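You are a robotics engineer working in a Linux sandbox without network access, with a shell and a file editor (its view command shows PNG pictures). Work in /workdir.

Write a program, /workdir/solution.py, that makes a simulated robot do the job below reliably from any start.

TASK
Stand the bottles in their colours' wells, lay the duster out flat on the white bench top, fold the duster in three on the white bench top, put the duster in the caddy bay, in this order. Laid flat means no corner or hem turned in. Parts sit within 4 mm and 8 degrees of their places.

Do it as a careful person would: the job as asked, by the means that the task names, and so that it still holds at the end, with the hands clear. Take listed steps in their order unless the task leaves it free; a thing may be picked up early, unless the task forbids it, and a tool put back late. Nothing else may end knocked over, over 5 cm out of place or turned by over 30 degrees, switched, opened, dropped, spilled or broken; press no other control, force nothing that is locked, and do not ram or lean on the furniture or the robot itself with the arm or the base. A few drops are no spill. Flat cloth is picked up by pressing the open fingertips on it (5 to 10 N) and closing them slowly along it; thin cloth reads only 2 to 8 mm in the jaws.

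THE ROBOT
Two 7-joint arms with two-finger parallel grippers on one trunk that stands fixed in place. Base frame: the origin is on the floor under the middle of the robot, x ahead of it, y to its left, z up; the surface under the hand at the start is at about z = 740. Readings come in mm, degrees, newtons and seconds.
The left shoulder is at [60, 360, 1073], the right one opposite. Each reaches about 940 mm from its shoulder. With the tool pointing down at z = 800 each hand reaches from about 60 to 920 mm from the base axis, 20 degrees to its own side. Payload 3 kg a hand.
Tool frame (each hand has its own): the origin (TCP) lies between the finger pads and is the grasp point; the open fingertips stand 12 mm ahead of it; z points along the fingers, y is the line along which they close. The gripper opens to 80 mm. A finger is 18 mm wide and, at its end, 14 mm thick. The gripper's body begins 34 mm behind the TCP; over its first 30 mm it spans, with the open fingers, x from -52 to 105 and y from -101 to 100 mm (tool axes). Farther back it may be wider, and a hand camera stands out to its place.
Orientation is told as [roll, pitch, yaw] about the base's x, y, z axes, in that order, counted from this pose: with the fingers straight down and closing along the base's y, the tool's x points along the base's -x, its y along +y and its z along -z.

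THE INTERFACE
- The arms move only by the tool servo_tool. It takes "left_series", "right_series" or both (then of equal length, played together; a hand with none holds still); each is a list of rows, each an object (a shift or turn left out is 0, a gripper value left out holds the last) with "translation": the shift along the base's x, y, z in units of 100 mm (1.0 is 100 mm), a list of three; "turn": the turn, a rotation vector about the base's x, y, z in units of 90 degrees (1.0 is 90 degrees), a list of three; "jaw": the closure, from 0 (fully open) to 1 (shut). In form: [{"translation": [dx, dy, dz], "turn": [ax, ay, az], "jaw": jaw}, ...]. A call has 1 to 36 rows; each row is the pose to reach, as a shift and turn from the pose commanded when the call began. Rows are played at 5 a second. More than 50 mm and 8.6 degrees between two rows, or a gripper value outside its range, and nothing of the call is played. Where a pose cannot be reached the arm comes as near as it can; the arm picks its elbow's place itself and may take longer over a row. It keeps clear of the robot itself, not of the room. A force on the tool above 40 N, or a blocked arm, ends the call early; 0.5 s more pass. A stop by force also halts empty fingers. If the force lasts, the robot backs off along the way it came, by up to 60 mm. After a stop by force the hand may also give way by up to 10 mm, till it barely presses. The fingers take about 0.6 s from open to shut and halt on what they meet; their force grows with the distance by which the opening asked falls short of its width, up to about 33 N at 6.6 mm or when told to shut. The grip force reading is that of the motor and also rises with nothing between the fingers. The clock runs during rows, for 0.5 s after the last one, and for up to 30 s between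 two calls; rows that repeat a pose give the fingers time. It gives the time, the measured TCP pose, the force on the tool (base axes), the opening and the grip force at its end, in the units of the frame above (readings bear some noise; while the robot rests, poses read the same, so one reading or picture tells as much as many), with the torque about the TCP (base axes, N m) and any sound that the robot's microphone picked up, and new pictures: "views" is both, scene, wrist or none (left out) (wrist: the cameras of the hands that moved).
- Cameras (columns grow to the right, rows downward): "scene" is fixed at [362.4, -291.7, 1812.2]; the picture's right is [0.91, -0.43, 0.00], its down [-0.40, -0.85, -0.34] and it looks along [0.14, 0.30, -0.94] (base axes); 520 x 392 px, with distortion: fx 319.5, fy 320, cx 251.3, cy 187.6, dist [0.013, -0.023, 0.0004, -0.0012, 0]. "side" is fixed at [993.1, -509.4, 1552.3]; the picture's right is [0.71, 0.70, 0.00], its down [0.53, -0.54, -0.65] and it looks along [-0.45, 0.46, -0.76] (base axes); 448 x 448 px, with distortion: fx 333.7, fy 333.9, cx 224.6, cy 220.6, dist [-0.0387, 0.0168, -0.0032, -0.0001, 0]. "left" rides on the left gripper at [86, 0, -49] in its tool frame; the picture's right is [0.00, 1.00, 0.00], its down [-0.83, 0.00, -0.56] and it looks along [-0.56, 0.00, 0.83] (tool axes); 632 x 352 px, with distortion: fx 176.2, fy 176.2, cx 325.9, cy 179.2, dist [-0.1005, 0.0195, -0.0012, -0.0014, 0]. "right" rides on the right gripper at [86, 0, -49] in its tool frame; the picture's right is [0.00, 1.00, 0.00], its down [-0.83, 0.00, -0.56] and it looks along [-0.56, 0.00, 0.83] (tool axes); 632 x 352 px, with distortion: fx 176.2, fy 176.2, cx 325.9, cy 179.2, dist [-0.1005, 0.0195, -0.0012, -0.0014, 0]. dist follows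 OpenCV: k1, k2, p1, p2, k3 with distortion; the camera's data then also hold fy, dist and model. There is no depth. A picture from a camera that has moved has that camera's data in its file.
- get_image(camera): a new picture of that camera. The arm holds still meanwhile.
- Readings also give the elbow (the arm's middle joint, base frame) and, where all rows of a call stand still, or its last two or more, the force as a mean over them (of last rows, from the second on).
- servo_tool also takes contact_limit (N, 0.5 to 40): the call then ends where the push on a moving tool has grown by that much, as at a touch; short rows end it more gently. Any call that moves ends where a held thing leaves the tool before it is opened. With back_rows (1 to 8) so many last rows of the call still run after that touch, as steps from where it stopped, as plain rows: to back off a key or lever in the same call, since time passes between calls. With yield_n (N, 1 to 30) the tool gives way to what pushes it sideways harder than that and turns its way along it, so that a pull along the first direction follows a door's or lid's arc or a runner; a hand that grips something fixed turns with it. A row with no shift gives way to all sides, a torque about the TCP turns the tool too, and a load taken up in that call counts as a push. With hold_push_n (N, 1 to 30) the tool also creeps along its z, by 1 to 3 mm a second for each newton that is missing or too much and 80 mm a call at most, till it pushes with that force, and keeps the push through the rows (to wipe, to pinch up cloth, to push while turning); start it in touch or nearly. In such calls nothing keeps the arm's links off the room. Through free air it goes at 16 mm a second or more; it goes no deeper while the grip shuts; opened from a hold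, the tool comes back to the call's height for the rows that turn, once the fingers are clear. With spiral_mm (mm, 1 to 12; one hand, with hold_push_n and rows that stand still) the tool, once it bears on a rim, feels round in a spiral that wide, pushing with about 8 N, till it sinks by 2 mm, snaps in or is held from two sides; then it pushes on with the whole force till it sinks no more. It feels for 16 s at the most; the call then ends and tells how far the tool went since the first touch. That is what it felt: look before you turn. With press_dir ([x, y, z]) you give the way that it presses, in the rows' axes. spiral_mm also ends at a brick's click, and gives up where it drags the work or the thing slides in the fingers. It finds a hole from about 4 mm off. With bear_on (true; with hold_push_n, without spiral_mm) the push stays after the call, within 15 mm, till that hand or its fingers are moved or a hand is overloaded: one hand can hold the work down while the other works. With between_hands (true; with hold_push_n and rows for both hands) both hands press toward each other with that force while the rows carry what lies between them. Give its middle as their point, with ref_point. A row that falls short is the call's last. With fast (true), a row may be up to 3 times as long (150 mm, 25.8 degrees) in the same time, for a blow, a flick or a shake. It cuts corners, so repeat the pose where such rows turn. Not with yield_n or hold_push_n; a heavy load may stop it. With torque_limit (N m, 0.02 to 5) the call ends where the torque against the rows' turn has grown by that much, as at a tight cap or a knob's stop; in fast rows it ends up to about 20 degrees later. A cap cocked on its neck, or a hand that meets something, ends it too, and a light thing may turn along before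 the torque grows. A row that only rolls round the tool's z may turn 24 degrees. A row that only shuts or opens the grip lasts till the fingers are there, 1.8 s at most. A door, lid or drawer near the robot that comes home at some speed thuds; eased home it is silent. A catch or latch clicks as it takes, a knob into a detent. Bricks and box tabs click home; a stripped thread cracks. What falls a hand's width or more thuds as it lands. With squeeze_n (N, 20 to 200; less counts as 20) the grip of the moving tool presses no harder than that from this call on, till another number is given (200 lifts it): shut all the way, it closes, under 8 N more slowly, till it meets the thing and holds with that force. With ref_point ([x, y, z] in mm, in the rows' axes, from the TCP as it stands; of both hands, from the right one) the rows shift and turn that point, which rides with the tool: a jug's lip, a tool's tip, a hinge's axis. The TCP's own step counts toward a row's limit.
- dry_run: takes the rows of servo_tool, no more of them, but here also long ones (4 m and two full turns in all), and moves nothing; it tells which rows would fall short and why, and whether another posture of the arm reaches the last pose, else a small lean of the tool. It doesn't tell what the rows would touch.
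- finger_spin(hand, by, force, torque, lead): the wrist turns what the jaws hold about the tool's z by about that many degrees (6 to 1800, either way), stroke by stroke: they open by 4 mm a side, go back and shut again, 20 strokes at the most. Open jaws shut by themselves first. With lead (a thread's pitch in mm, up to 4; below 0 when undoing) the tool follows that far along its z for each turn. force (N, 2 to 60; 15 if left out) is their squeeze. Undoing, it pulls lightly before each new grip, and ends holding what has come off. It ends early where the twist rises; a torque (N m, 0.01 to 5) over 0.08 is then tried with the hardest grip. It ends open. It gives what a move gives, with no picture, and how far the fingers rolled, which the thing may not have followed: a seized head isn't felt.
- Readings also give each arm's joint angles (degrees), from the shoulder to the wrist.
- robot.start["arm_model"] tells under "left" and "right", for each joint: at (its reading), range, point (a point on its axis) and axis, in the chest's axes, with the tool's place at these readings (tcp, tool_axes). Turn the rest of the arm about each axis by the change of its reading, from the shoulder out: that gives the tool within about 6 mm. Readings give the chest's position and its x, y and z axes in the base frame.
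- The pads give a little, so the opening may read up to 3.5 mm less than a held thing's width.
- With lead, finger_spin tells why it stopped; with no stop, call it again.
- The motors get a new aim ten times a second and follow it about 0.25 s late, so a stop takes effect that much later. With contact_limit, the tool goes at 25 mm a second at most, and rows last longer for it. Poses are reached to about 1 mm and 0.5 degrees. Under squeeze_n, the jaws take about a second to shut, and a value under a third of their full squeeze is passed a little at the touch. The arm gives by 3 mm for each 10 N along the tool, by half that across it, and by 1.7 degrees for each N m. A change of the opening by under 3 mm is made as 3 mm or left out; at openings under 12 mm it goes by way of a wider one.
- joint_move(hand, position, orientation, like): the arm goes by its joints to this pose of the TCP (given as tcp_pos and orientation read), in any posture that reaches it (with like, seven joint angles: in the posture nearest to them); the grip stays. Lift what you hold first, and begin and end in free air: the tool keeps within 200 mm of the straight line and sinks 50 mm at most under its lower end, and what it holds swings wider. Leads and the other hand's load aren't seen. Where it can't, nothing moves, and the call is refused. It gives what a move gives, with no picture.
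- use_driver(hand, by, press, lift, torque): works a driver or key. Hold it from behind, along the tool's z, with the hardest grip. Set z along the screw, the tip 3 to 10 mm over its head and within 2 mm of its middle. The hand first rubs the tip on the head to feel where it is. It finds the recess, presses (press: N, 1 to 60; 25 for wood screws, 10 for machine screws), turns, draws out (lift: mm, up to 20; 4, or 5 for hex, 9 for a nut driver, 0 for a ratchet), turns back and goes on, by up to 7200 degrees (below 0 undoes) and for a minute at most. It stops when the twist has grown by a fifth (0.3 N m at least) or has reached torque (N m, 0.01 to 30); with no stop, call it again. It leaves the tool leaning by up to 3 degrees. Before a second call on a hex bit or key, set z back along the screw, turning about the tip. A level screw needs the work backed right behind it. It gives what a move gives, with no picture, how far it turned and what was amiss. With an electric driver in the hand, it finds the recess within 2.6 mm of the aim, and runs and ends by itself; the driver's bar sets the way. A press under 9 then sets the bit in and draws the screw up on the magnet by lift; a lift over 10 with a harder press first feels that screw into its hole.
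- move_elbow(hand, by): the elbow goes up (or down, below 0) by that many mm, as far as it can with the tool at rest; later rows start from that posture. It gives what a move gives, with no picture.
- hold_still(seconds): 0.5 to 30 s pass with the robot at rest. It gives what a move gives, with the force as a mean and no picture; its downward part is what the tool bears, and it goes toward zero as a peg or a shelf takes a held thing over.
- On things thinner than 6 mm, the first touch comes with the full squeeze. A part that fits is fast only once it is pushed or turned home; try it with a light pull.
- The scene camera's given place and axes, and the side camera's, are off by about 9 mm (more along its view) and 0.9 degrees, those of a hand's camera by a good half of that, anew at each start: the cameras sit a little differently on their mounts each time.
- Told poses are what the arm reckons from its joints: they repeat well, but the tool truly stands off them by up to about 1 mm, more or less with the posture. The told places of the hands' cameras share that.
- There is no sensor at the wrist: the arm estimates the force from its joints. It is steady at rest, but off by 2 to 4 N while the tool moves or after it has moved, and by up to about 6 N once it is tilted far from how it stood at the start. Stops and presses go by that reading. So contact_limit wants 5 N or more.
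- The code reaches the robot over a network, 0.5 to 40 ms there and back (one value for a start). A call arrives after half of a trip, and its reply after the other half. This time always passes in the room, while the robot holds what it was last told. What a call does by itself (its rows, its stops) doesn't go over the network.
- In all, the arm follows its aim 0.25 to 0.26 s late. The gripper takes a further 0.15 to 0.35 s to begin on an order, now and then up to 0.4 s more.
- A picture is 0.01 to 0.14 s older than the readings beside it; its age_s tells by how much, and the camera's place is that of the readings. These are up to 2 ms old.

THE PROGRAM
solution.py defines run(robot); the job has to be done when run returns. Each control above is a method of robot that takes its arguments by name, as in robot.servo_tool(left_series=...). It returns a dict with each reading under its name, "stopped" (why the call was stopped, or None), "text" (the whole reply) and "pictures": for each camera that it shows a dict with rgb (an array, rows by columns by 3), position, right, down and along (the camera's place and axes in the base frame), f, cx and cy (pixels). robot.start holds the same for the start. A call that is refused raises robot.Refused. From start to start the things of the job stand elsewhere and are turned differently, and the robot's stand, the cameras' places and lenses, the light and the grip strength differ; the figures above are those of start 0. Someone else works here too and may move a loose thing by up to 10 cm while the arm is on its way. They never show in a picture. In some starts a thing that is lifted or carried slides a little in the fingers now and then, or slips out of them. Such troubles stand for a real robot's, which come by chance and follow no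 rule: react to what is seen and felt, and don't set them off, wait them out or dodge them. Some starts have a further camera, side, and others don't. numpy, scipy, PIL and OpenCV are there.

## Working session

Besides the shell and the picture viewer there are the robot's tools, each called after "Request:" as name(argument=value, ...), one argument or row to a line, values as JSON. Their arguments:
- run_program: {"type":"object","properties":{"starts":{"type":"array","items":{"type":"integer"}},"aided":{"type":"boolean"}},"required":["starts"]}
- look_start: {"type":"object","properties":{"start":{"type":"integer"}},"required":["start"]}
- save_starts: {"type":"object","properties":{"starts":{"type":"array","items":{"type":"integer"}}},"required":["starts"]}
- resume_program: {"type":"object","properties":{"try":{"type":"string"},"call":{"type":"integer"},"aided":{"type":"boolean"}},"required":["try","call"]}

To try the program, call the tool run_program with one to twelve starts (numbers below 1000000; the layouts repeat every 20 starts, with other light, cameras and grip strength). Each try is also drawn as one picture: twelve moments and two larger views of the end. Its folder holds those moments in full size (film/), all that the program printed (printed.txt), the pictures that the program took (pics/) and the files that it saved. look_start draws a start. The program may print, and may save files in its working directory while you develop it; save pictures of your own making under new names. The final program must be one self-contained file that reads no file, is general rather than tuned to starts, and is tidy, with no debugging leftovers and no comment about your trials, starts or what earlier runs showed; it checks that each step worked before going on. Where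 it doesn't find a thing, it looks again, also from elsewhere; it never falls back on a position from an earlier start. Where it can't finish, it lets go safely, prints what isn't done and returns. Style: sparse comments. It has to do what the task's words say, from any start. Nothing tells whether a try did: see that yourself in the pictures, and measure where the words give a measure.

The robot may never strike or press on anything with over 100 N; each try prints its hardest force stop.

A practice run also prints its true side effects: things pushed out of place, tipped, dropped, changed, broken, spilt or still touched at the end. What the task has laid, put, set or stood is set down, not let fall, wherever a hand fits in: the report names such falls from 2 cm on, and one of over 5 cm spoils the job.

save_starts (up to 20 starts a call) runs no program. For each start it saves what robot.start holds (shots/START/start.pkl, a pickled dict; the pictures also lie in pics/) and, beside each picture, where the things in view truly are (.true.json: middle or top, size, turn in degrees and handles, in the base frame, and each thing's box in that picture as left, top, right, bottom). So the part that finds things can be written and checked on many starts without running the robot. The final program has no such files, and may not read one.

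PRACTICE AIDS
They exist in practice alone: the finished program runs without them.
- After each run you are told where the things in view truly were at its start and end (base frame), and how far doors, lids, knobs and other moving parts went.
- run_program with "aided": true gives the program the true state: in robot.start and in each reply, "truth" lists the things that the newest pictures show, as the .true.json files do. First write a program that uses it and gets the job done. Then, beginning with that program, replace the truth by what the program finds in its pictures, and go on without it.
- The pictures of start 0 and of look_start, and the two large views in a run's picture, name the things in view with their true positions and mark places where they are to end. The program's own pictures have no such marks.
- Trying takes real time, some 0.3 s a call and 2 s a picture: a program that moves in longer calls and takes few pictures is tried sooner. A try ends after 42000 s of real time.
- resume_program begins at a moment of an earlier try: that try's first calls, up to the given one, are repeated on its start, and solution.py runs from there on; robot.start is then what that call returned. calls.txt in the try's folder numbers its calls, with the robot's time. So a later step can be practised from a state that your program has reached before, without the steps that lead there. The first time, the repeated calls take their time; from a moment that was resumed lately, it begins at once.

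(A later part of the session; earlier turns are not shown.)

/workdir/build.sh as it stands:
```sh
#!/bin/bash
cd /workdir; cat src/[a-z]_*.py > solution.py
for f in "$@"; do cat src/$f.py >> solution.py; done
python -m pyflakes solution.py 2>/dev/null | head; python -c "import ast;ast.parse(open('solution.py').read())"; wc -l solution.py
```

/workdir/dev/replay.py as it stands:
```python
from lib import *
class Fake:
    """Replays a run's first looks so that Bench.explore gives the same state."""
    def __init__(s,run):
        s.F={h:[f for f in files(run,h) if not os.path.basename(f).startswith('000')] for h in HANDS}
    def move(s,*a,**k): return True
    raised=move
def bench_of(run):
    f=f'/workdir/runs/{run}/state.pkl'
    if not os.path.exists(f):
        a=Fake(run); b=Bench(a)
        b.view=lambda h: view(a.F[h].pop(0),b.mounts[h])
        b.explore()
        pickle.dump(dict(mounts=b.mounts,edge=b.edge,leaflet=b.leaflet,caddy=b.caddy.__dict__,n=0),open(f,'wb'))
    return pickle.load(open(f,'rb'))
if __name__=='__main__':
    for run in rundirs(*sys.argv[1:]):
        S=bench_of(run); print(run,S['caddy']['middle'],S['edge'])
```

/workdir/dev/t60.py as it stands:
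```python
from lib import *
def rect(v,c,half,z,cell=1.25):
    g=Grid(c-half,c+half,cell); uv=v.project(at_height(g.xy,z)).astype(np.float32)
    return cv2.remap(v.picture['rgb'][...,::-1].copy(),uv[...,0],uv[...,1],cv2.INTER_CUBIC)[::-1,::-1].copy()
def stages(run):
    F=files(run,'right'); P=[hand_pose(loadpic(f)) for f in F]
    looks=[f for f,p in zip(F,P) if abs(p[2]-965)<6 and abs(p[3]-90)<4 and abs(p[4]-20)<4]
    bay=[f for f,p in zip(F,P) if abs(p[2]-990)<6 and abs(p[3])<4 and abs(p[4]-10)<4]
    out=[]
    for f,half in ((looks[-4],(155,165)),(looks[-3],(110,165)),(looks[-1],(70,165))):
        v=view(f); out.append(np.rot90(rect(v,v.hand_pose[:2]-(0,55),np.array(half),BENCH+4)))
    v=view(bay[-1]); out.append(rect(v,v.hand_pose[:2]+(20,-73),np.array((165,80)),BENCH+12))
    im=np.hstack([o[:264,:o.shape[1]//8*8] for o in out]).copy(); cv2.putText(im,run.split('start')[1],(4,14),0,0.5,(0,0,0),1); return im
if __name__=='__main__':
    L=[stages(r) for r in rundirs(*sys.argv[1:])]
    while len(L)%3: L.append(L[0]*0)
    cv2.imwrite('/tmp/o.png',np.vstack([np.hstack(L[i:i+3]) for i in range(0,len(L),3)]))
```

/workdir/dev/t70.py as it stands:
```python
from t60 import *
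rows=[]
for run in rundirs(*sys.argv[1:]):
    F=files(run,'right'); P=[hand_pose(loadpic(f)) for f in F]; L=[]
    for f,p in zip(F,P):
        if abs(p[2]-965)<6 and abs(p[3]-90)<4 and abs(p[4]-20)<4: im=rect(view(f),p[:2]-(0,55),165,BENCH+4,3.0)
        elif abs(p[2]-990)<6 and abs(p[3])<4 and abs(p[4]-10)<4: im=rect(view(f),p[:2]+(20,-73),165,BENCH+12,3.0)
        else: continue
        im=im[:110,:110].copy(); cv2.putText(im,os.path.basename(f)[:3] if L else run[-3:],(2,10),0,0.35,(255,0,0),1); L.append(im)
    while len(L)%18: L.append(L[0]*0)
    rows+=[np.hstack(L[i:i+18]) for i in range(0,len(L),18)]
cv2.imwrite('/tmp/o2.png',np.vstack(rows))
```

Request:
run_program(
  starts=[320,321,322,323,324,325,326,327,328,329,330,331],
)

```text
start 320: the program ran to its end; ended at 635 s after 268 calls; force stops 0; side effects: none; picture: runs/099_start320/film.png
truly, at the start (base frame, mm): glass cleaner bottle middle [425.0, 234.0, 818.0], turned 104.0 degrees; bath cleaner bottle middle [735.0, 175.0, 818.0], turned -12.0 degrees; wood polish bottle middle [765.0, 369.0, 818.0], turned 138.0 degrees; air freshener bottle middle [607.0, 210.0, 818.0], turned 55.0 degrees; duster middle [498.0, 61.0, 756.0], its own corners [[530.0, 73.0, 742.0], [598.0, -12.0, 742.0], [473.0, -46.0, 751.0], [394.0, 107.0, 746.0]], 44% lying open; white bench top top [745.0, -100.0, 740.0], turned -90.0 degrees; caddy bay top [575.0, -363.0, 744.0], turned -90.0 degrees; caddy leaflet middle [902.0, 17.0, 873.0], turned -85.0 degrees; caddy middle [575.0, -400.0, 767.0], turned -90.0 degrees
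truly, at the end (base frame, mm): glass cleaner bottle middle [691.0, -473.0, 822.0], turned 100.0 degrees; bath cleaner bottle middle [612.0, -474.0, 822.0], turned -11.0 degrees; wood polish bottle middle [536.0, -473.0, 822.0], turned 134.0 degrees; air freshener bottle middle [459.0, -474.0, 822.0], turned 55.0 degrees; duster middle [573.0, -360.0, 751.0], its own corners [[708.0, -339.0, 768.0], [702.0, -386.0, 760.0], [442.0, -387.0, 754.0], [452.0, -319.0, 765.0]], 36% lying open; white bench top top [745.0, -100.0, 740.0], turned -90.0 degrees; caddy bay top [575.0, -363.0, 744.0], turned -90.0 degrees; caddy middle [575.0, -400.0, 767.0], turned -90.0 degrees

start 321: the program ran to its end; ended at 522 s after 224 calls; force stops 0; side effects: none; picture: runs/099_start321/film.png
truly, at the start (base frame, mm): glass cleaner bottle middle [575.0, 196.0, 818.0], turned 151.0 degrees; bath cleaner bottle middle [477.0, 352.0, 818.0], turned 158.0 degrees; wood polish bottle middle [572.0, 358.0, 818.0], turned 162.0 degrees; air freshener bottle middle [667.0, 337.0, 818.0], turned 178.0 degrees; duster middle [403.0, 172.0, 755.0], its own corners [[428.0, 177.0, 742.0], [496.0, 93.0, 742.0], [377.0, 68.0, 742.0], [307.0, 194.0, 745.0]], 44% lying open; white bench top top [645.0, 0.0, 740.0], turned -90.0 degrees; caddy bay top [475.0, -263.0, 744.0], turned -90.0 degrees; caddy leaflet middle [865.0, 61.0, 873.0], turned -100.0 degrees; caddy middle [475.0, -300.0, 767.0], turned -90.0 degrees
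truly, at the end (base frame, mm): glass cleaner bottle middle [592.0, -374.0, 822.0], turned 153.0 degrees; bath cleaner bottle middle [514.0, -374.0, 822.0], turned 154.0 degrees; wood polish bottle middle [438.0, -373.0, 822.0], turned 162.0 degrees; air freshener bottle middle [359.0, -373.0, 822.0], turned 175.0 degrees; duster middle [475.0, -261.0, 751.0], its own corners [[609.0, -236.0, 769.0], [604.0, -283.0, 763.0], [341.0, -286.0, 757.0], [350.0, -217.0, 765.0]], 35% lying open; white bench top top [645.0, 0.0, 740.0], turned -90.0 degrees; caddy bay top [475.0, -262.0, 744.0], turned -90.0 degrees; caddy middle [475.0, -300.0, 767.0], turned -90.0 degrees

start 322: the program ran to its end; ended at 549 s after 225 calls; force stops 0; side effects: none; picture: runs/099_start322/film.png
truly, at the start (base frame, mm): glass cleaner bottle middle [462.0, 288.0, 818.0], turned -7.0 degrees; bath cleaner bottle middle [542.0, 171.0, 818.0], turned -104.0 degrees; wood polish bottle middle [417.0, 384.0, 818.0], turned 104.0 degrees; air freshener bottle middle [557.0, 301.0, 818.0], turned -166.0 degrees; duster middle [400.0, 155.0, 755.0], its own corners [[434.0, 161.0, 742.0], [492.0, 68.0, 742.0], [352.0, 41.0, 750.0], [299.0, 214.0, 749.0]], 48% lying open; white bench top top [595.0, -50.0, 740.0], turned -90.0 degrees; caddy bay top [425.0, -313.0, 744.0], turned -90.0 degrees; caddy leaflet middle [729.0, 11.0, 873.0], turned -87.0 degrees; caddy middle [425.0, -350.0, 767.0], turned -90.0 degrees
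truly, at the end (base frame, mm): glass cleaner bottle middle [541.0, -423.0, 822.0], turned -9.0 degrees; bath cleaner bottle middle [464.0, -423.0, 822.0], turned -104.0 degrees; wood polish bottle middle [387.0, -423.0, 822.0], turned 103.0 degrees; air freshener bottle middle [308.0, -424.0, 822.0], turned -166.0 degrees; duster middle [424.0, -314.0, 752.0], its own corners [[559.0, -305.0, 768.0], [551.0, -349.0, 758.0], [297.0, -332.0, 772.0], [301.0, -274.0, 761.0]], 35% lying open; white bench top top [595.0, -50.0, 740.0], turned -90.0 degrees; caddy bay top [425.0, -313.0, 744.0], turned -90.0 degrees; caddy middle [425.0, -350.0, 767.0], turned -90.0 degrees

start 323: the program ran to its end; ended at 539 s after 226 calls; force stops 0; side effects: none; picture: runs/099_start323/film.png
truly, at the start (base frame, mm): glass cleaner bottle middle [556.0, 366.0, 818.0], turned 119.0 degrees; bath cleaner bottle middle [463.0, 292.0, 818.0], turned 82.0 degrees; wood polish bottle middle [276.0, 349.0, 818.0], turned 154.0 degrees; air freshener bottle middle [640.0, 155.0, 818.0], turned -7.0 degrees; duster middle [385.0, 106.0, 755.0], its own corners [[400.0, 152.0, 742.0], [493.0, 65.0, 742.0], [396.0, -5.0, 759.0], [280.0, 101.0, 750.0]], 41% lying open; white bench top top [595.0, -100.0, 740.0], turned -90.0 degrees; caddy bay top [425.0, -363.0, 744.0], turned -90.0 degrees; caddy leaflet middle [768.0, -122.0, 873.0], turned -101.0 degrees; caddy middle [425.0, -400.0, 767.0], turned -90.0 degrees
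truly, at the end (base frame, mm): glass cleaner bottle middle [539.0, -473.0, 822.0], turned 118.0 degrees; bath cleaner bottle middle [463.0, -474.0, 822.0], turned 81.0 degrees; wood polish bottle middle [387.0, -474.0, 822.0], turned 154.0 degrees; air freshener bottle middle [309.0, -474.0, 822.0], turned -8.0 degrees; duster middle [425.0, -361.0, 751.0], its own corners [[559.0, -341.0, 766.0], [558.0, -391.0, 754.0], [297.0, -385.0, 763.0], [298.0, -327.0, 761.0]], 34% lying open; white bench top top [595.0, -100.0, 740.0], turned -90.0 degrees; caddy bay top [425.0, -363.0, 744.0], turned -90.0 degrees; caddy middle [425.0, -400.0, 767.0], turned -90.0 degrees

start 324: the program ran to its end; ended at 618 s after 262 calls; force stops 0; side effects: none; picture: runs/099_start324/film.png
truly, at the start (base frame, mm): glass cleaner bottle middle [560.0, 253.0, 818.0], turned 144.0 degrees; bath cleaner bottle middle [679.0, 150.0, 818.0], turned -29.0 degrees; wood polish bottle middle [772.0, 218.0, 818.0], turned 73.0 degrees; air freshener bottle middle [655.0, 430.0, 818.0], turned 36.0 degrees; duster middle [534.0, 66.0, 754.0], its own corners [[572.0, 70.0, 742.0], [622.0, -21.0, 742.0], [483.0, -46.0, 744.0], [437.0, 151.0, 742.0]], 49% lying open; white bench top top [745.0, -100.0, 740.0], turned -90.0 degrees; caddy bay top [575.0, -363.0, 744.0], turned -90.0 degrees; caddy middle [575.0, -400.0, 767.0], turned -90.0 degrees; caddy leaflet middle [923.0, -42.0, 873.0], turned -89.0 degrees
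truly, at the end (base frame, mm): glass cleaner bottle middle [691.0, -474.0, 822.0], turned 144.0 degrees; bath cleaner bottle middle [614.0, -474.0, 822.0], turned -27.0 degrees; wood polish bottle middle [537.0, -473.0, 822.0], turned 72.0 degrees; air freshener bottle middle [459.0, -473.0, 822.0], turned 36.0 degrees; duster middle [575.0, -363.0, 751.0], its own corners [[711.0, -346.0, 767.0], [697.0, -387.0, 768.0], [437.0, -389.0, 751.0], [449.0, -322.0, 757.0]], 35% lying open; white bench top top [745.0, -100.0, 740.0], turned -90.0 degrees; caddy bay top [575.0, -363.0, 744.0], turned -90.0 degrees; caddy middle [575.0, -400.0, 767.0], turned -90.0 degrees

start 325: the program ran to its end; ended at 679 s after 290 calls; force stops 0; side effects: none; picture: runs/099_start325/film.png
truly, at the start (base frame, mm): glass cleaner bottle middle [846.0, 174.0, 818.0], turned 12.0 degrees; bath cleaner bottle middle [736.0, 193.0, 818.0], turned -5.0 degrees; wood polish bottle middle [820.0, 306.0, 818.0], turned 50.0 degrees; air freshener bottle middle [554.0, 375.0, 818.0], turned 136.0 degrees; duster middle [498.0, 157.0, 755.0], its own corners [[524.0, 152.0, 742.0], [591.0, 76.0, 742.0], [441.0, 40.0, 742.0], [390.0, 212.0, 748.0]], 46% lying open; white bench top top [745.0, -50.0, 740.0], turned -90.0 degrees; caddy bay top [575.0, -313.0, 744.0], turned -90.0 degrees; caddy middle [575.0, -350.0, 767.0], turned -90.0 degrees
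truly, at the end (base frame, mm): glass cleaner bottle middle [690.0, -424.0, 822.0], turned 12.0 degrees; bath cleaner bottle middle [613.0, -423.0, 822.0], turned -6.0 degrees; wood polish bottle middle [536.0, -424.0, 822.0], turned 35.0 degrees; air freshener bottle middle [458.0, -424.0, 822.0], turned 136.0 degrees; duster middle [576.0, -310.0, 751.0], its own corners [[442.0, -324.0, 758.0], [452.0, -274.0, 760.0], [713.0, -284.0, 756.0], [691.0, -341.0, 754.0]], 38% lying open; white bench top top [745.0, -50.0, 740.0], turned -90.0 degrees; caddy bay top [575.0, -313.0, 744.0], turned -90.0 degrees; caddy middle [575.0, -350.0, 767.0], turned -90.0 degrees

start 326: the program ran to its end; ended at 500 s after 213 calls; force stops 0; side effects: none; picture: runs/099_start326/film.png
truly, at the start (base frame, mm): glass cleaner bottle middle [374.0, 302.0, 818.0], turned -76.0 degrees; bath cleaner bottle middle [570.0, 158.0, 818.0], turned -136.0 degrees; wood polish bottle middle [755.0, 327.0, 818.0], turned -61.0 degrees; air freshener bottle middle [491.0, 305.0, 818.0], turned -178.0 degrees; duster middle [395.0, 160.0, 757.0], its own corners [[417.0, 168.0, 742.0], [485.0, 80.0, 742.0], [358.0, 66.0, 743.0], [295.0, 215.0, 748.0]], 43% lying open; white bench top top [645.0, -50.0, 740.0], turned -90.0 degrees; caddy bay top [475.0, -313.0, 744.0], turned -90.0 degrees; caddy middle [475.0, -350.0, 767.0], turned -90.0 degrees; caddy leaflet middle [871.0, 15.0, 873.0], turned -84.0 degrees
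truly, at the end (base frame, mm): glass cleaner bottle middle [591.0, -423.0, 822.0], turned -79.0 degrees; bath cleaner bottle middle [513.0, -424.0, 822.0], turned -135.0 degrees; wood polish bottle middle [436.0, -423.0, 822.0], turned -63.0 degrees; air freshener bottle middle [359.0, -424.0, 822.0], turned -176.0 degrees; duster middle [477.0, -312.0, 752.0], its own corners [[352.0, -329.0, 758.0], [353.0, -268.0, 754.0], [613.0, -293.0, 766.0], [610.0, -340.0, 751.0]], 35% lying open; white bench top top [645.0, -50.0, 740.0], turned -90.0 degrees; caddy bay top [475.0, -313.0, 744.0], turned -90.0 degrees; caddy middle [475.0, -350.0, 767.0], turned -90.0 degrees

start 327: the program ran to its end; ended at 543 s after 230 calls; force stops 0; side effects: none; picture: runs/099_start327/film.png
truly, at the start (base frame, mm): glass cleaner bottle middle [438.0, 410.0, 818.0], turned -13.0 degrees; bath cleaner bottle middle [643.0, 189.0, 818.0], turned -6.0 degrees; wood polish bottle middle [559.0, 279.0, 818.0], turned 168.0 degrees; air freshener bottle middle [524.0, 370.0, 818.0], turned 148.0 degrees; duster middle [409.0, 160.0, 755.0], its own corners [[436.0, 164.0, 742.0], [506.0, 80.0, 742.0], [346.0, 51.0, 742.0], [302.0, 247.0, 742.0]], 49% lying open; white bench top top [645.0, 0.0, 740.0], turned -90.0 degrees; caddy bay top [475.0, -263.0, 744.0], turned -90.0 degrees; caddy middle [475.0, -300.0, 767.0], turned -90.0 degrees; caddy leaflet middle [847.0, 65.0, 873.0], turned -102.0 degrees
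truly, at the end (base frame, mm): glass cleaner bottle middle [590.0, -374.0, 822.0], turned -9.0 degrees; bath cleaner bottle middle [513.0, -373.0, 822.0], turned -9.0 degrees; wood polish bottle middle [437.0, -373.0, 822.0], turned 171.0 degrees; air freshener bottle middle [359.0, -374.0, 822.0], turned 153.0 degrees; duster middle [475.0, -262.0, 751.0], its own corners [[609.0, -230.0, 767.0], [606.0, -286.0, 764.0], [345.0, -294.0, 758.0], [348.0, -216.0, 762.0]], 36% lying open; white bench top top [645.0, 0.0, 740.0], turned -90.0 degrees; caddy bay top [475.0, -263.0, 744.0], turned -90.0 degrees; caddy middle [475.0, -300.0, 767.0], turned -90.0 degrees

start 328: the program ran to its end; ended at 704 s after 304 calls; force stops 1, the hardest at 40 N; side effects: none; picture: runs/099_start328/film.png
truly, at the start (base frame, mm): glass cleaner bottle middle [546.0, 293.0, 818.0], turned -12.0 degrees; bath cleaner bottle middle [801.0, 349.0, 818.0], turned -156.0 degrees; wood polish bottle middle [567.0, 383.0, 818.0], turned 20.0 degrees; air freshener bottle middle [678.0, 252.0, 818.0], turned 51.0 degrees; duster middle [573.0, 108.0, 755.0], its own corners [[589.0, 142.0, 742.0], [671.0, 48.0, 742.0], [567.0, -18.0, 742.0], [459.0, 121.0, 748.0]], 44% lying open; white bench top top [795.0, -100.0, 740.0], turned -90.0 degrees; caddy bay top [625.0, -363.0, 744.0], turned -90.0 degrees; caddy middle [625.0, -400.0, 767.0], turned -90.0 degrees
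truly, at the end (base frame, mm): glass cleaner bottle middle [740.0, -475.0, 822.0], turned -9.0 degrees; bath cleaner bottle middle [663.0, -474.0, 822.0], turned -153.0 degrees; wood polish bottle middle [586.0, -474.0, 822.0], turned 25.0 degrees; air freshener bottle middle [508.0, -474.0, 822.0], turned 45.0 degrees; duster middle [622.0, -360.0, 752.0], its own corners [[763.0, -344.0, 761.0], [736.0, -385.0, 767.0], [496.0, -382.0, 752.0], [507.0, -322.0, 771.0]], 36% lying open; white bench top top [795.0, -100.0, 740.0], turned -90.0 degrees; caddy bay top [625.0, -363.0, 744.0], turned -90.0 degrees; caddy middle [625.0, -400.0, 767.0], turned -90.0 degrees

start 329: the program ran to its end; ended at 453 s after 182 calls; force stops 0; side effects: none; picture: runs/099_start329/film.png
truly, at the start (base frame, mm): glass cleaner bottle middle [586.0, -53.0, 818.0], turned -8.0 degrees; bath cleaner bottle middle [655.0, 85.0, 818.0], turned -100.0 degrees; wood polish bottle middle [423.0, 304.0, 818.0], turned 22.0 degrees; air freshener bottle middle [597.0, 226.0, 818.0], turned -107.0 degrees; duster middle [386.0, 21.0, 756.0], its own corners [[416.0, 23.0, 745.0], [482.0, -56.0, 742.0], [348.0, -88.0, 742.0], [286.0, 74.0, 748.0]], 45% lying open; white bench top top [645.0, -150.0, 740.0], turned -90.0 degrees; caddy bay top [475.0, -413.0, 744.0], turned -90.0 degrees; caddy middle [475.0, -450.0, 767.0], turned -90.0 degrees; caddy leaflet middle [846.0, -229.0, 873.0], turned -90.0 degrees
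truly, at the end (base frame, mm): glass cleaner bottle middle [591.0, -524.0, 822.0], turned -9.0 degrees; bath cleaner bottle middle [514.0, -522.0, 822.0], turned -99.0 degrees; wood polish bottle middle [437.0, -522.0, 822.0], turned 23.0 degrees; air freshener bottle middle [359.0, -524.0, 822.0], turned -107.0 degrees; duster middle [474.0, -412.0, 751.0], its own corners [[608.0, -383.0, 768.0], [605.0, -437.0, 761.0], [359.0, -442.0, 751.0], [346.0, -371.0, 755.0]], 36% lying open; white bench top top [645.0, -150.0, 740.0], turned -90.0 degrees; caddy bay top [475.0, -413.0, 744.0], turned -90.0 degrees; caddy middle [475.0, -450.0, 767.0], turned -90.0 degrees

start 330: the program ran to its end; ended at 539 s after 214 calls; force stops 0; side effects: none; picture: runs/099_start330/film.png
truly, at the start (base frame, mm): glass cleaner bottle middle [549.0, 233.0, 818.0], turned -3.0 degrees; bath cleaner bottle middle [698.0, -36.0, 818.0], turned 138.0 degrees; wood polish bottle middle [590.0, 145.0, 818.0], turned -68.0 degrees; air freshener bottle middle [676.0, 134.0, 818.0], turned -109.0 degrees; duster middle [468.0, 105.0, 755.0], its own corners [[498.0, 113.0, 742.0], [571.0, 31.0, 742.0], [429.0, -8.0, 742.0], [361.0, 152.0, 747.0]], 46% lying open; white bench top top [695.0, -150.0, 740.0], turned -90.0 degrees; caddy bay top [525.0, -413.0, 744.0], turned -90.0 degrees; caddy middle [525.0, -450.0, 767.0], turned -90.0 degrees; caddy leaflet middle [924.0, -96.0, 873.0], turned -95.0 degrees
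truly, at the end (base frame, mm): glass cleaner bottle middle [641.0, -524.0, 822.0], turned -5.0 degrees; bath cleaner bottle middle [563.0, -524.0, 822.0], turned 137.0 degrees; wood polish bottle middle [486.0, -524.0, 822.0], turned -66.0 degrees; air freshener bottle middle [410.0, -524.0, 822.0], turned -110.0 degrees; duster middle [525.0, -412.0, 751.0], its own corners [[656.0, -376.0, 764.0], [660.0, -431.0, 757.0], [404.0, -432.0, 764.0], [400.0, -369.0, 756.0]], 35% lying open; white bench top top [695.0, -150.0, 740.0], turned -90.0 degrees; caddy bay top [525.0, -413.0, 744.0], turned -90.0 degrees; caddy middle [525.0, -450.0, 767.0], turned -90.0 degrees

start 331: the program ran to its end; ended at 731 s after 301 calls; force stops 0; side effects: none; picture: runs/099_start331/film.png
truly, at the start (base frame, mm): glass cleaner bottle middle [327.0, 363.0, 818.0], turned -76.0 degrees; bath cleaner bottle middle [502.0, 230.0, 818.0], turned 71.0 degrees; wood polish bottle middle [531.0, 332.0, 818.0], turned -161.0 degrees; air freshener bottle middle [447.0, 352.0, 818.0], turned -42.0 degrees; duster middle [334.0, 175.0, 754.0], its own corners [[362.0, 176.0, 742.0], [434.0, 99.0, 742.0], [267.0, 57.0, 742.0], [236.0, 226.0, 749.0]], 48% lying open; white bench top top [595.0, 0.0, 740.0], turned -90.0 degrees; caddy bay top [425.0, -263.0, 744.0], turned -90.0 degrees; caddy middle [425.0, -300.0, 767.0], turned -90.0 degrees; caddy leaflet middle [757.0, -30.0, 873.0], turned -102.0 degrees
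truly, at the end (base frame, mm): glass cleaner bottle middle [540.0, -375.0, 822.0], turned -80.0 degrees; bath cleaner bottle middle [463.0, -374.0, 822.0], turned 71.0 degrees; wood polish bottle middle [387.0, -374.0, 822.0], turned -160.0 degrees; air freshener bottle middle [310.0, -374.0, 822.0], turned -43.0 degrees; duster middle [426.0, -262.0, 751.0], its own corners [[555.0, -292.0, 764.0], [554.0, -222.0, 762.0], [293.0, -229.0, 770.0], [299.0, -278.0, 762.0]], 36% lying open; white bench top top [595.0, 0.0, 740.0], turned -90.0 degrees; caddy bay top [425.0, -263.0, 744.0], turned -90.0 degrees; caddy middle [425.0, -300.0, 767.0], turned -90.0 degrees
```

```bash
cd /workdir; cp -r src src_099; cp solution.py solution_099.py; cat runs/099_*/printed.txt; grep -v "servo_tool$\|dry_run$" runs/099_start328/calls.txt | head; ls runs/099_start328; cd dev; python t60.py 99; python t70.py 99 328; python t94.py 99 328 320 325; python t60.py 99
```

```text
32 77.2 s get_image
73 157.8 s get_image
98 205.0 s get_image
111 231.8 s joint_move
123 256.0 s get_image
131 272.5 s joint_move
264 602.3 s joint_move
304 703.9 s joint_move
calls.txt
film
film.png
pics
printed.txt
solution.py
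320 *(8,9|h1 t17 275x90) (3,2|h0 t4 273x91) (1,2|h1 t3 273x91)
325 *(4,6|h3 t11 279x95) (1,2|h2 t6 277x95) (1,2|h1 t5 277x95)
328 *(6,6|h0 t12 280x93) (2,2|h1 t4 280x93)
```

View /tmp/o.png

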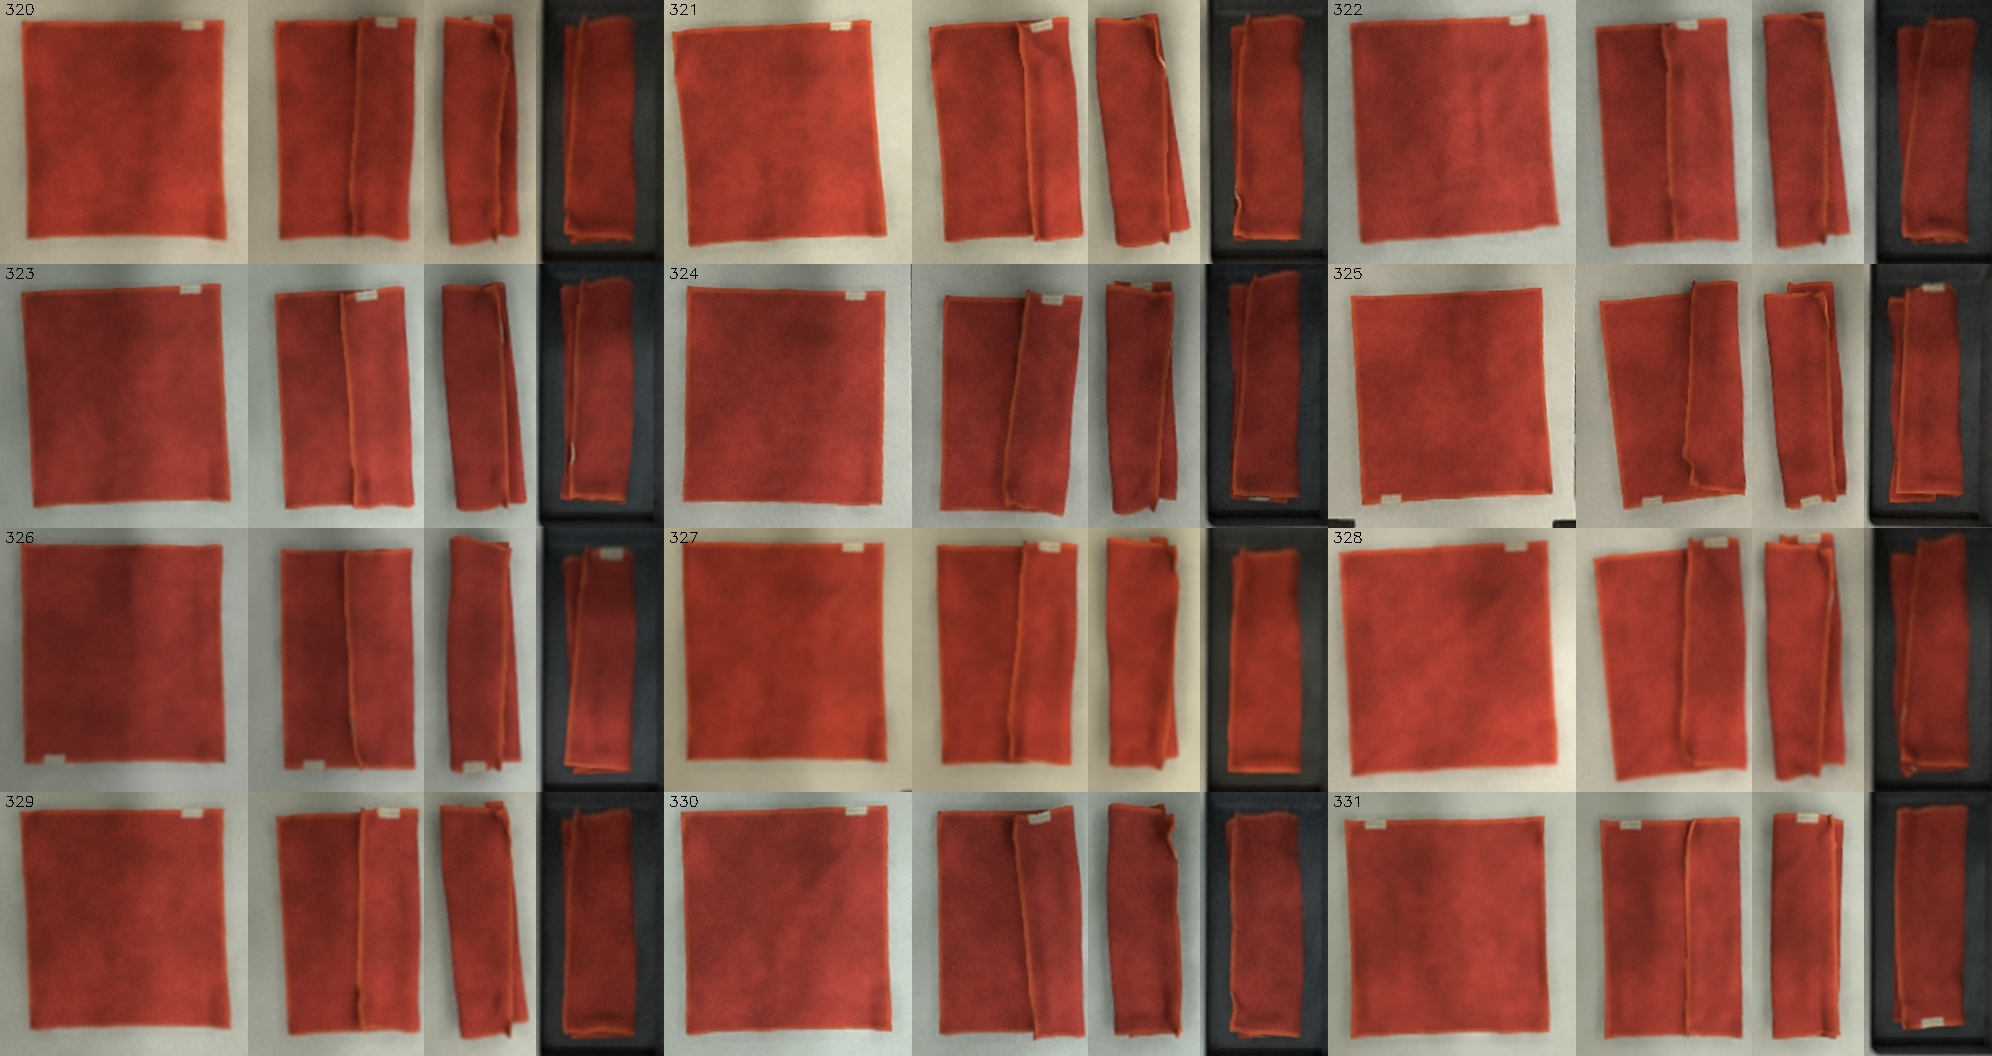

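View /tmp/o2.png

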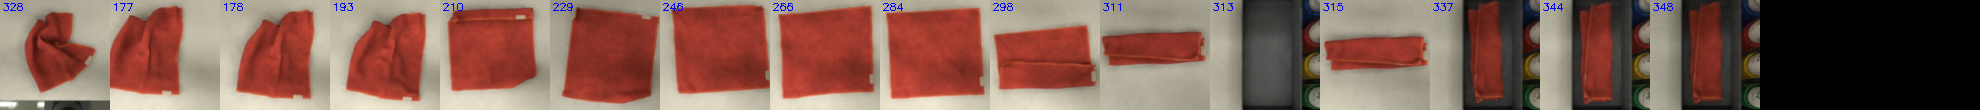

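```bash
cd /workdir; cat src/run_all.py; ./build.sh debug run_all; awk '{d=$2-p; printf "%s:%.1f%s ",$1,d,($4=="servo_tool"?"":substr($4,1,1)); p=$2}' runs/099_start328/calls.txt | cut -c1-2600
```

```text
def run(robot):
    t0 = time.time()
    arms = Arms(Spy(robot)); bench = Bench(arms)
    try:
        bench.explore(); save_state(bench)
        work = BottleWork(arms, bench); work.run()
        save_state(bench); work = DusterWork(arms, bench)
        print('seated', G['n'], work.spot(), end='; ')
        work.run()
        arms.park(*HANDS)
    except (Failed, Retry) as e: print('failed', e)
    print('real', round(time.time() - t0))
1792 solution.py
1:1.0 2:1.9 3:2.4 4:1.8 5:2.0 6:3.6 7:4.9 8:3.2 9:9.1 10:0.0d 11:2.4 12:0.8 13:2.5 14:1.6 15:5.4 16:0.8 17:2.3 18:1.3 19:1.4 20:3.7 21:0.0d 22:4.7 23:0.8 24:2.5 25:1.9 26:2.7 27:2.9 28:1.5 29:5.6 30:1.2 31:1.3 32:0.0g 33:3.4 34:0.1d 35:3.1 36:0.8 37:2.5 38:1.6 39:0.9 40:1.9 41:1.1 42:1.2 43:1.3 44:3.5 45:1.5 46:1.5 47:2.4 48:1.8 49:2.0 50:6.4 51:0.0d 52:2.3 53:0.8 54:2.6 55:1.2 56:3.4 57:0.8 58:2.3 59:1.2 60:1.3 61:3.7 62:0.0d 63:4.0 64:0.8 65:2.5 66:1.2 67:2.6 68:2.8 69:1.5 70:5.9 71:1.3 72:1.4 73:0.0g 74:1.9 75:0.0d 76:2.5 77:0.8 78:2.6 79:0.7 80:1.4 81:4.6 82:0.8 83:2.0 84:1.1 85:1.3 86:3.6 87:0.0d 88:4.0 89:0.8 90:2.5 91:1.4 92:2.4 93:2.8 94:1.5 95:6.0 96:1.1 97:1.4 98:0.0g 99:2.0 100:0.1d 101:3.5 102:0.9 103:2.6 104:1.3 105:4.0 106:0.9 107:2.3 108:1.1 109:1.3 110:4.3 111:2.5j 112:0.0d 113:3.8 114:0.9 115:2.5 116:1.6 117:2.4 118:2.8 119:1.5 120:6.0 121:1.3 122:1.3 123:0.1g 124:2.4 125:0.7 126:1.5 127:2.4 128:1.8 129:1.9 130:3.7 131:2.1j 132:4.0 133:4.0 134:0.0d 135:3.5 136:3.1 137:1.7 138:1.8 139:0.9 140:2.1 141:1.2 142:1.5 143:4.2 144:3.7 145:1.6 146:0.4d 147:0.2d 148:0.2d 149:4.2 150:1.9 151:1.8 152:5.5 153:1.1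 154:0.9 155:1.4 156:1.5 157:4.4 158:2.5 159:0.3d 160:0.2d 161:0.2d 162:4.2 163:1.9 164:1.8 165:5.5 166:0.9 167:4.2 168:2.2 169:5.7 170:1.1 171:1.6 172:4.1 173:2.5 174:0.5d 175:0.2d 176:0.2d 177:0.2d 178:0.3d 179:3.7 180:2.0 181:1.7 182:1.7 183:2.2 184:0.9 185:5.0 186:2.1 187:5.8 188:1.1 189:1.5 190:4.0 191:2.5 192:0.4d 193:3.5 194:2.0 195:1.7 196:2.5 197:1.7 198:5.5 199:1.0 200:5.5 201:2.1 202:5.7 203:1.4 204:1.5 205:4.2 206:2.5 207:4.3 208:2.0 209:1.7 210:1.8 211:0.9 212:5.1 213:5.0 214:1.7 215:2.9 216:2.0 217:1.7 218:1.8 219:1.5 220:5.2 221:4.9 222:1.7 223:3.4 224:2.7 225:3.7 226:2.7 227:1.7 228:5.1 229:5.0 230:1.9 231:2.9 232:1.9 233:1.8 234:1.7 235:1.6 236:4.9 237:5.1 238:1.8 239:5.1 240:2.6 241:0.2d 242:0.0d 243:0.1d 244:3.7 245:2.0 246:1.7 247:5.5 248:1.0 249:3.7 250:1.3 251:3.0 252:3.9 253:2.3 254:0.2d 255:3.7 256:2.0 257:1.8 258:5.5 259:0.9 260:4.7 261:2.3 262:1.7 263:4.2 264:2.1j 265:2.9 266:0.9 267:3.5 268:2.8 269:4.2 270:4.0 271:1.9 272:1.7 273:1.6 274:0.9 275:7.7 276:7.8 277:2.5 278:7.8 279:0.7 280:1.2 281:0.9 282:1.1 283:1.4 284:1.5 285:6.2 286:0.7 287:1.5 288:1.4 289:3.5 290:2.1 291:4.5 292:2.2 293:1.5 294:1.5 295:1.4 296:3.5 297:2.5 298:1.1 299:2.5 300:2.4 301:1.5 302:0.1d 303:2.2 304:2.3j 
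```

Request:
run_program(
  starts=[328],
  aided=true,
)

```text
start 328: the program ran to its end; ended at 1384 s after 555 calls; force stops 0; side effects: none; picture: runs/100_start328/film.png
truly, at the start (base frame, mm): glass cleaner bottle middle [546.0, 293.0, 818.0], turned -12.0 degrees; bath cleaner bottle middle [801.0, 349.0, 818.0], turned -156.0 degrees; wood polish bottle middle [567.0, 383.0, 818.0], turned 20.0 degrees; air freshener bottle middle [678.0, 252.0, 818.0], turned 51.0 degrees; duster middle [573.0, 108.0, 755.0], its own corners [[589.0, 142.0, 742.0], [671.0, 48.0, 742.0], [567.0, -18.0, 742.0], [459.0, 121.0, 748.0]], 44% lying open; white bench top top [795.0, -100.0, 740.0], turned -90.0 degrees; caddy bay top [625.0, -363.0, 744.0], turned -90.0 degrees; caddy middle [625.0, -400.0, 767.0], turned -90.0 degrees
truly, at the end (base frame, mm): glass cleaner bottle middle [740.0, -474.0, 822.0], turned -9.0 degrees; bath cleaner bottle middle [664.0, -473.0, 822.0], turned -153.0 degrees; wood polish bottle middle [586.0, -474.0, 822.0], turned 23.0 degrees; air freshener bottle middle [509.0, -474.0, 822.0], turned 48.0 degrees; duster middle [625.0, -363.0, 752.0], its own corners [[493.0, -385.0, 758.0], [497.0, -316.0, 769.0], [758.0, -326.0, 766.0], [753.0, -392.0, 758.0]], 36% lying open; white bench top top [795.0, -100.0, 740.0], turned -90.0 degrees; caddy bay top [625.0, -363.0, 744.0], turned -90.0 degrees; caddy middle [625.0, -400.0, 767.0], turned -90.0 degrees
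seated 122 [592.   4.]; L124 200x194 o=0.45/0.44 c3 k263 b0 z48; FLIP DRAG L138 257x214 o=0.68/0.66 c4 k245 b1 z46; FLIP <88> L152 272x233 o=0.89/0.89 c4 k37 b0 z25; SAME <0> SLIP@159 !carry@159 L165 275x222 o=0.88/0.87 c4 k123 b0 z26; SAME <-1> L178 277x236 o=0.91/0.9 c4 k225 b1 z26; FLIP <-1> L191 272x247 o=0.98/0.96 c4 k8 b1 z17; SMOOTH L209 276x249 o=0.99/0.98 c4 k0 b1 z11; SMOOTH L227 273x250 o=1.01/1.0 c4 k4 b1 z11; FLIP <1> L241 277x224 o=0.89/0.89 c4 k261 b0 z14; FLIP <1> SLIP@249 !carry@250 L257 305x154 o=0.42/0.4 c3 k237 b3 z34; FLIP DRAG L273 305x147 o=0.41/0.4 c3 k238 b2 z41; FLIP FLIP <57> L288 262x176 o=0.64/0.63 c4 k388 b1 z31; SAME SAME SAME <-1> !carry@298 L303 270x174 o=0.66/0.65 c4 k425 b1 z29; SAME SAME SAME <1> L318 271x235 o=0.89/0.88 c4 k213 b1 z25; FLIP <-5> L331 272x225 o=0.85/0.83 c4 k266 b1 z25; SAME <-6> L344 271x244 o=0.98/0.98 c4 k31 b0 z19; SMOOTH L361 276x246 o=0.95/0.95 c4 k3 b1 z11; FLIP <-4> L375 276x219 o=0.88/0.87 c4 k258 b0 z18; FLIP <2> L388 273x247 o=0.99/0.96 c4 k0 b0 z17; SMOOTH L405 277x248 o=0.97/0.96 c4 k0 b1 z11; SMOOTH L422 271x249 o=0.99/0.99 c4 k0 b0 z11; FOLD <-1> L435 276x160 o=0.65/0.65 c4 k259 b0 z29; flap 8 !advance@435 L436 276x160 o=0.65/0.65 c4 k261 b1 z29; FLIP <-1> L449 277x226 o=0.87/0.85 c4 k261 b0 z28; SAME <0> L462 268x243 o=0.96/0.96 c4 k29 b0 z20; SMOOTH L479 281x243 o=0.94/0.94 c4 k0 b0 z18; SMOOTH L495 270x247 o=0.99/1.0 c4 k0 b0 z17; FOLD <-1> L508 278x171 o=0.68/0.68 c4 k259 b0 z22; flap 60 FOLD <-0> L519 286x86 o=0.35/0.35 c4 k268 b0 z33; flap 67 STOW L523 286x87 o=0.35/0.35 c4 k270 b0 z33; diff 0.042 BAY [11.  4.] [8. 3.] 272x91 a179 0.35; flap 77 BAY [ 2. -0.] [ 1. -0.] 271x91 a179 0.36; flap 75 real 2102
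```

```bash
cd /workdir; ./build.sh; grep -n -i "force\|blocked" runs/100_start328/log.txt | cut -c1-330 | head
```

```text
1683 solution.py
45:      #17 t=45.0 l12 [640.1 -28.3 873.7][0. 0. 0.] F[ 2.  2. -1.] w=26.4 q3=6  stopped in row 9 (left hand): the force on the tool changed by as much as was asked; the commanded pose now li 
82:    #30 t=76.5 r30 [ 740.6 -474.1  877.4][0. 0. 0.] F[-1. -0. -3.] w=26.4 q3=7  stopped in row 28 (right hand): the force on the tool changed by as much as was asked; the commanded pose now  
109:      #42 t=98.0 l12 [645.7 -24.7 888.6][ -2.  18. -11.] F[ 0.  2. -0.] w=26.4 q3=8  stopped in row 8 (left hand): the force on the tool changed by as much as was asked; the commanded pose now li 
145:    #54 t=127.7 r29 [ 508.  -473.9  877.7][0. 0. 0.] F[ 0.  2. -0.] w=26.7 q3=7  stopped in row 28 (right hand): the force on the tool changed by as much as was asked; the commanded pose now  
172:      #66 t=147.5 l12 [639.9 -28.  874.1][-0.  0. -0.] F[ 2.  3. -1.] w=26.7 q3=2  stopped in row 8 (left hand): the force on the tool changed by as much as was asked; the commanded pose now li 
207:    #78 t=174.7 r30 [ 586.7 -473.7  877.2][ 0.  0. -0.] F[-0.  0. -4.] w=26.7 q3=16  stopped in row 28 (right hand): the force on the tool changed by as much as was asked; the commanded pose now  
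234:      #90 t=195.0 l12 [640.2 -27.9 874. ][-0.  0.  0.] F[ 2.  2. -2.] w=26.4 q3=-9  stopped in row 9 (left hand): the force on the tool changed by as much as was asked; the commanded pose now li 
260:      #101 t=214.8 r11 [ 664.5 -228.8  888.5][ -0.  -0. -16.] F[0. 0. 0.] w=26.7 q3=25  stopped in row 4 (right hand): the force on the tool changed by as much as was asked; the commanded pose now l 
292:    #113 t=235.9 r29 [ 663.4 -472.7  878.1][ 0. -0.  0.] F[-0. -1. -0.] w=26.4 q3=25  stopped in row 27 (right hand): the force on the tool changed by as much as was asked; the commanded pose now  
552:    #282 t=669.0 l18 [ 412.3  103.5 1020.1][-90.  -0.  -0.] F[ 1. -2. -0.] w=4.2 q3=16 r18 [ 412.   -95.1 1020.1][90.  0.  0.] F[-1.  4. -0.] w=3.9 q3=46  stopped in row 8 (right hand): the force on the tool changed by as much as was asked; the commanded pose now l 
```

```bash
cd /workdir && cmp solution.py solution_099.py && echo same && wc -l solution.py && ls runs | tail -5
```

```text
same
1683 solution.py
099_start328
099_start329
099_start330
099_start331
100_start328
```

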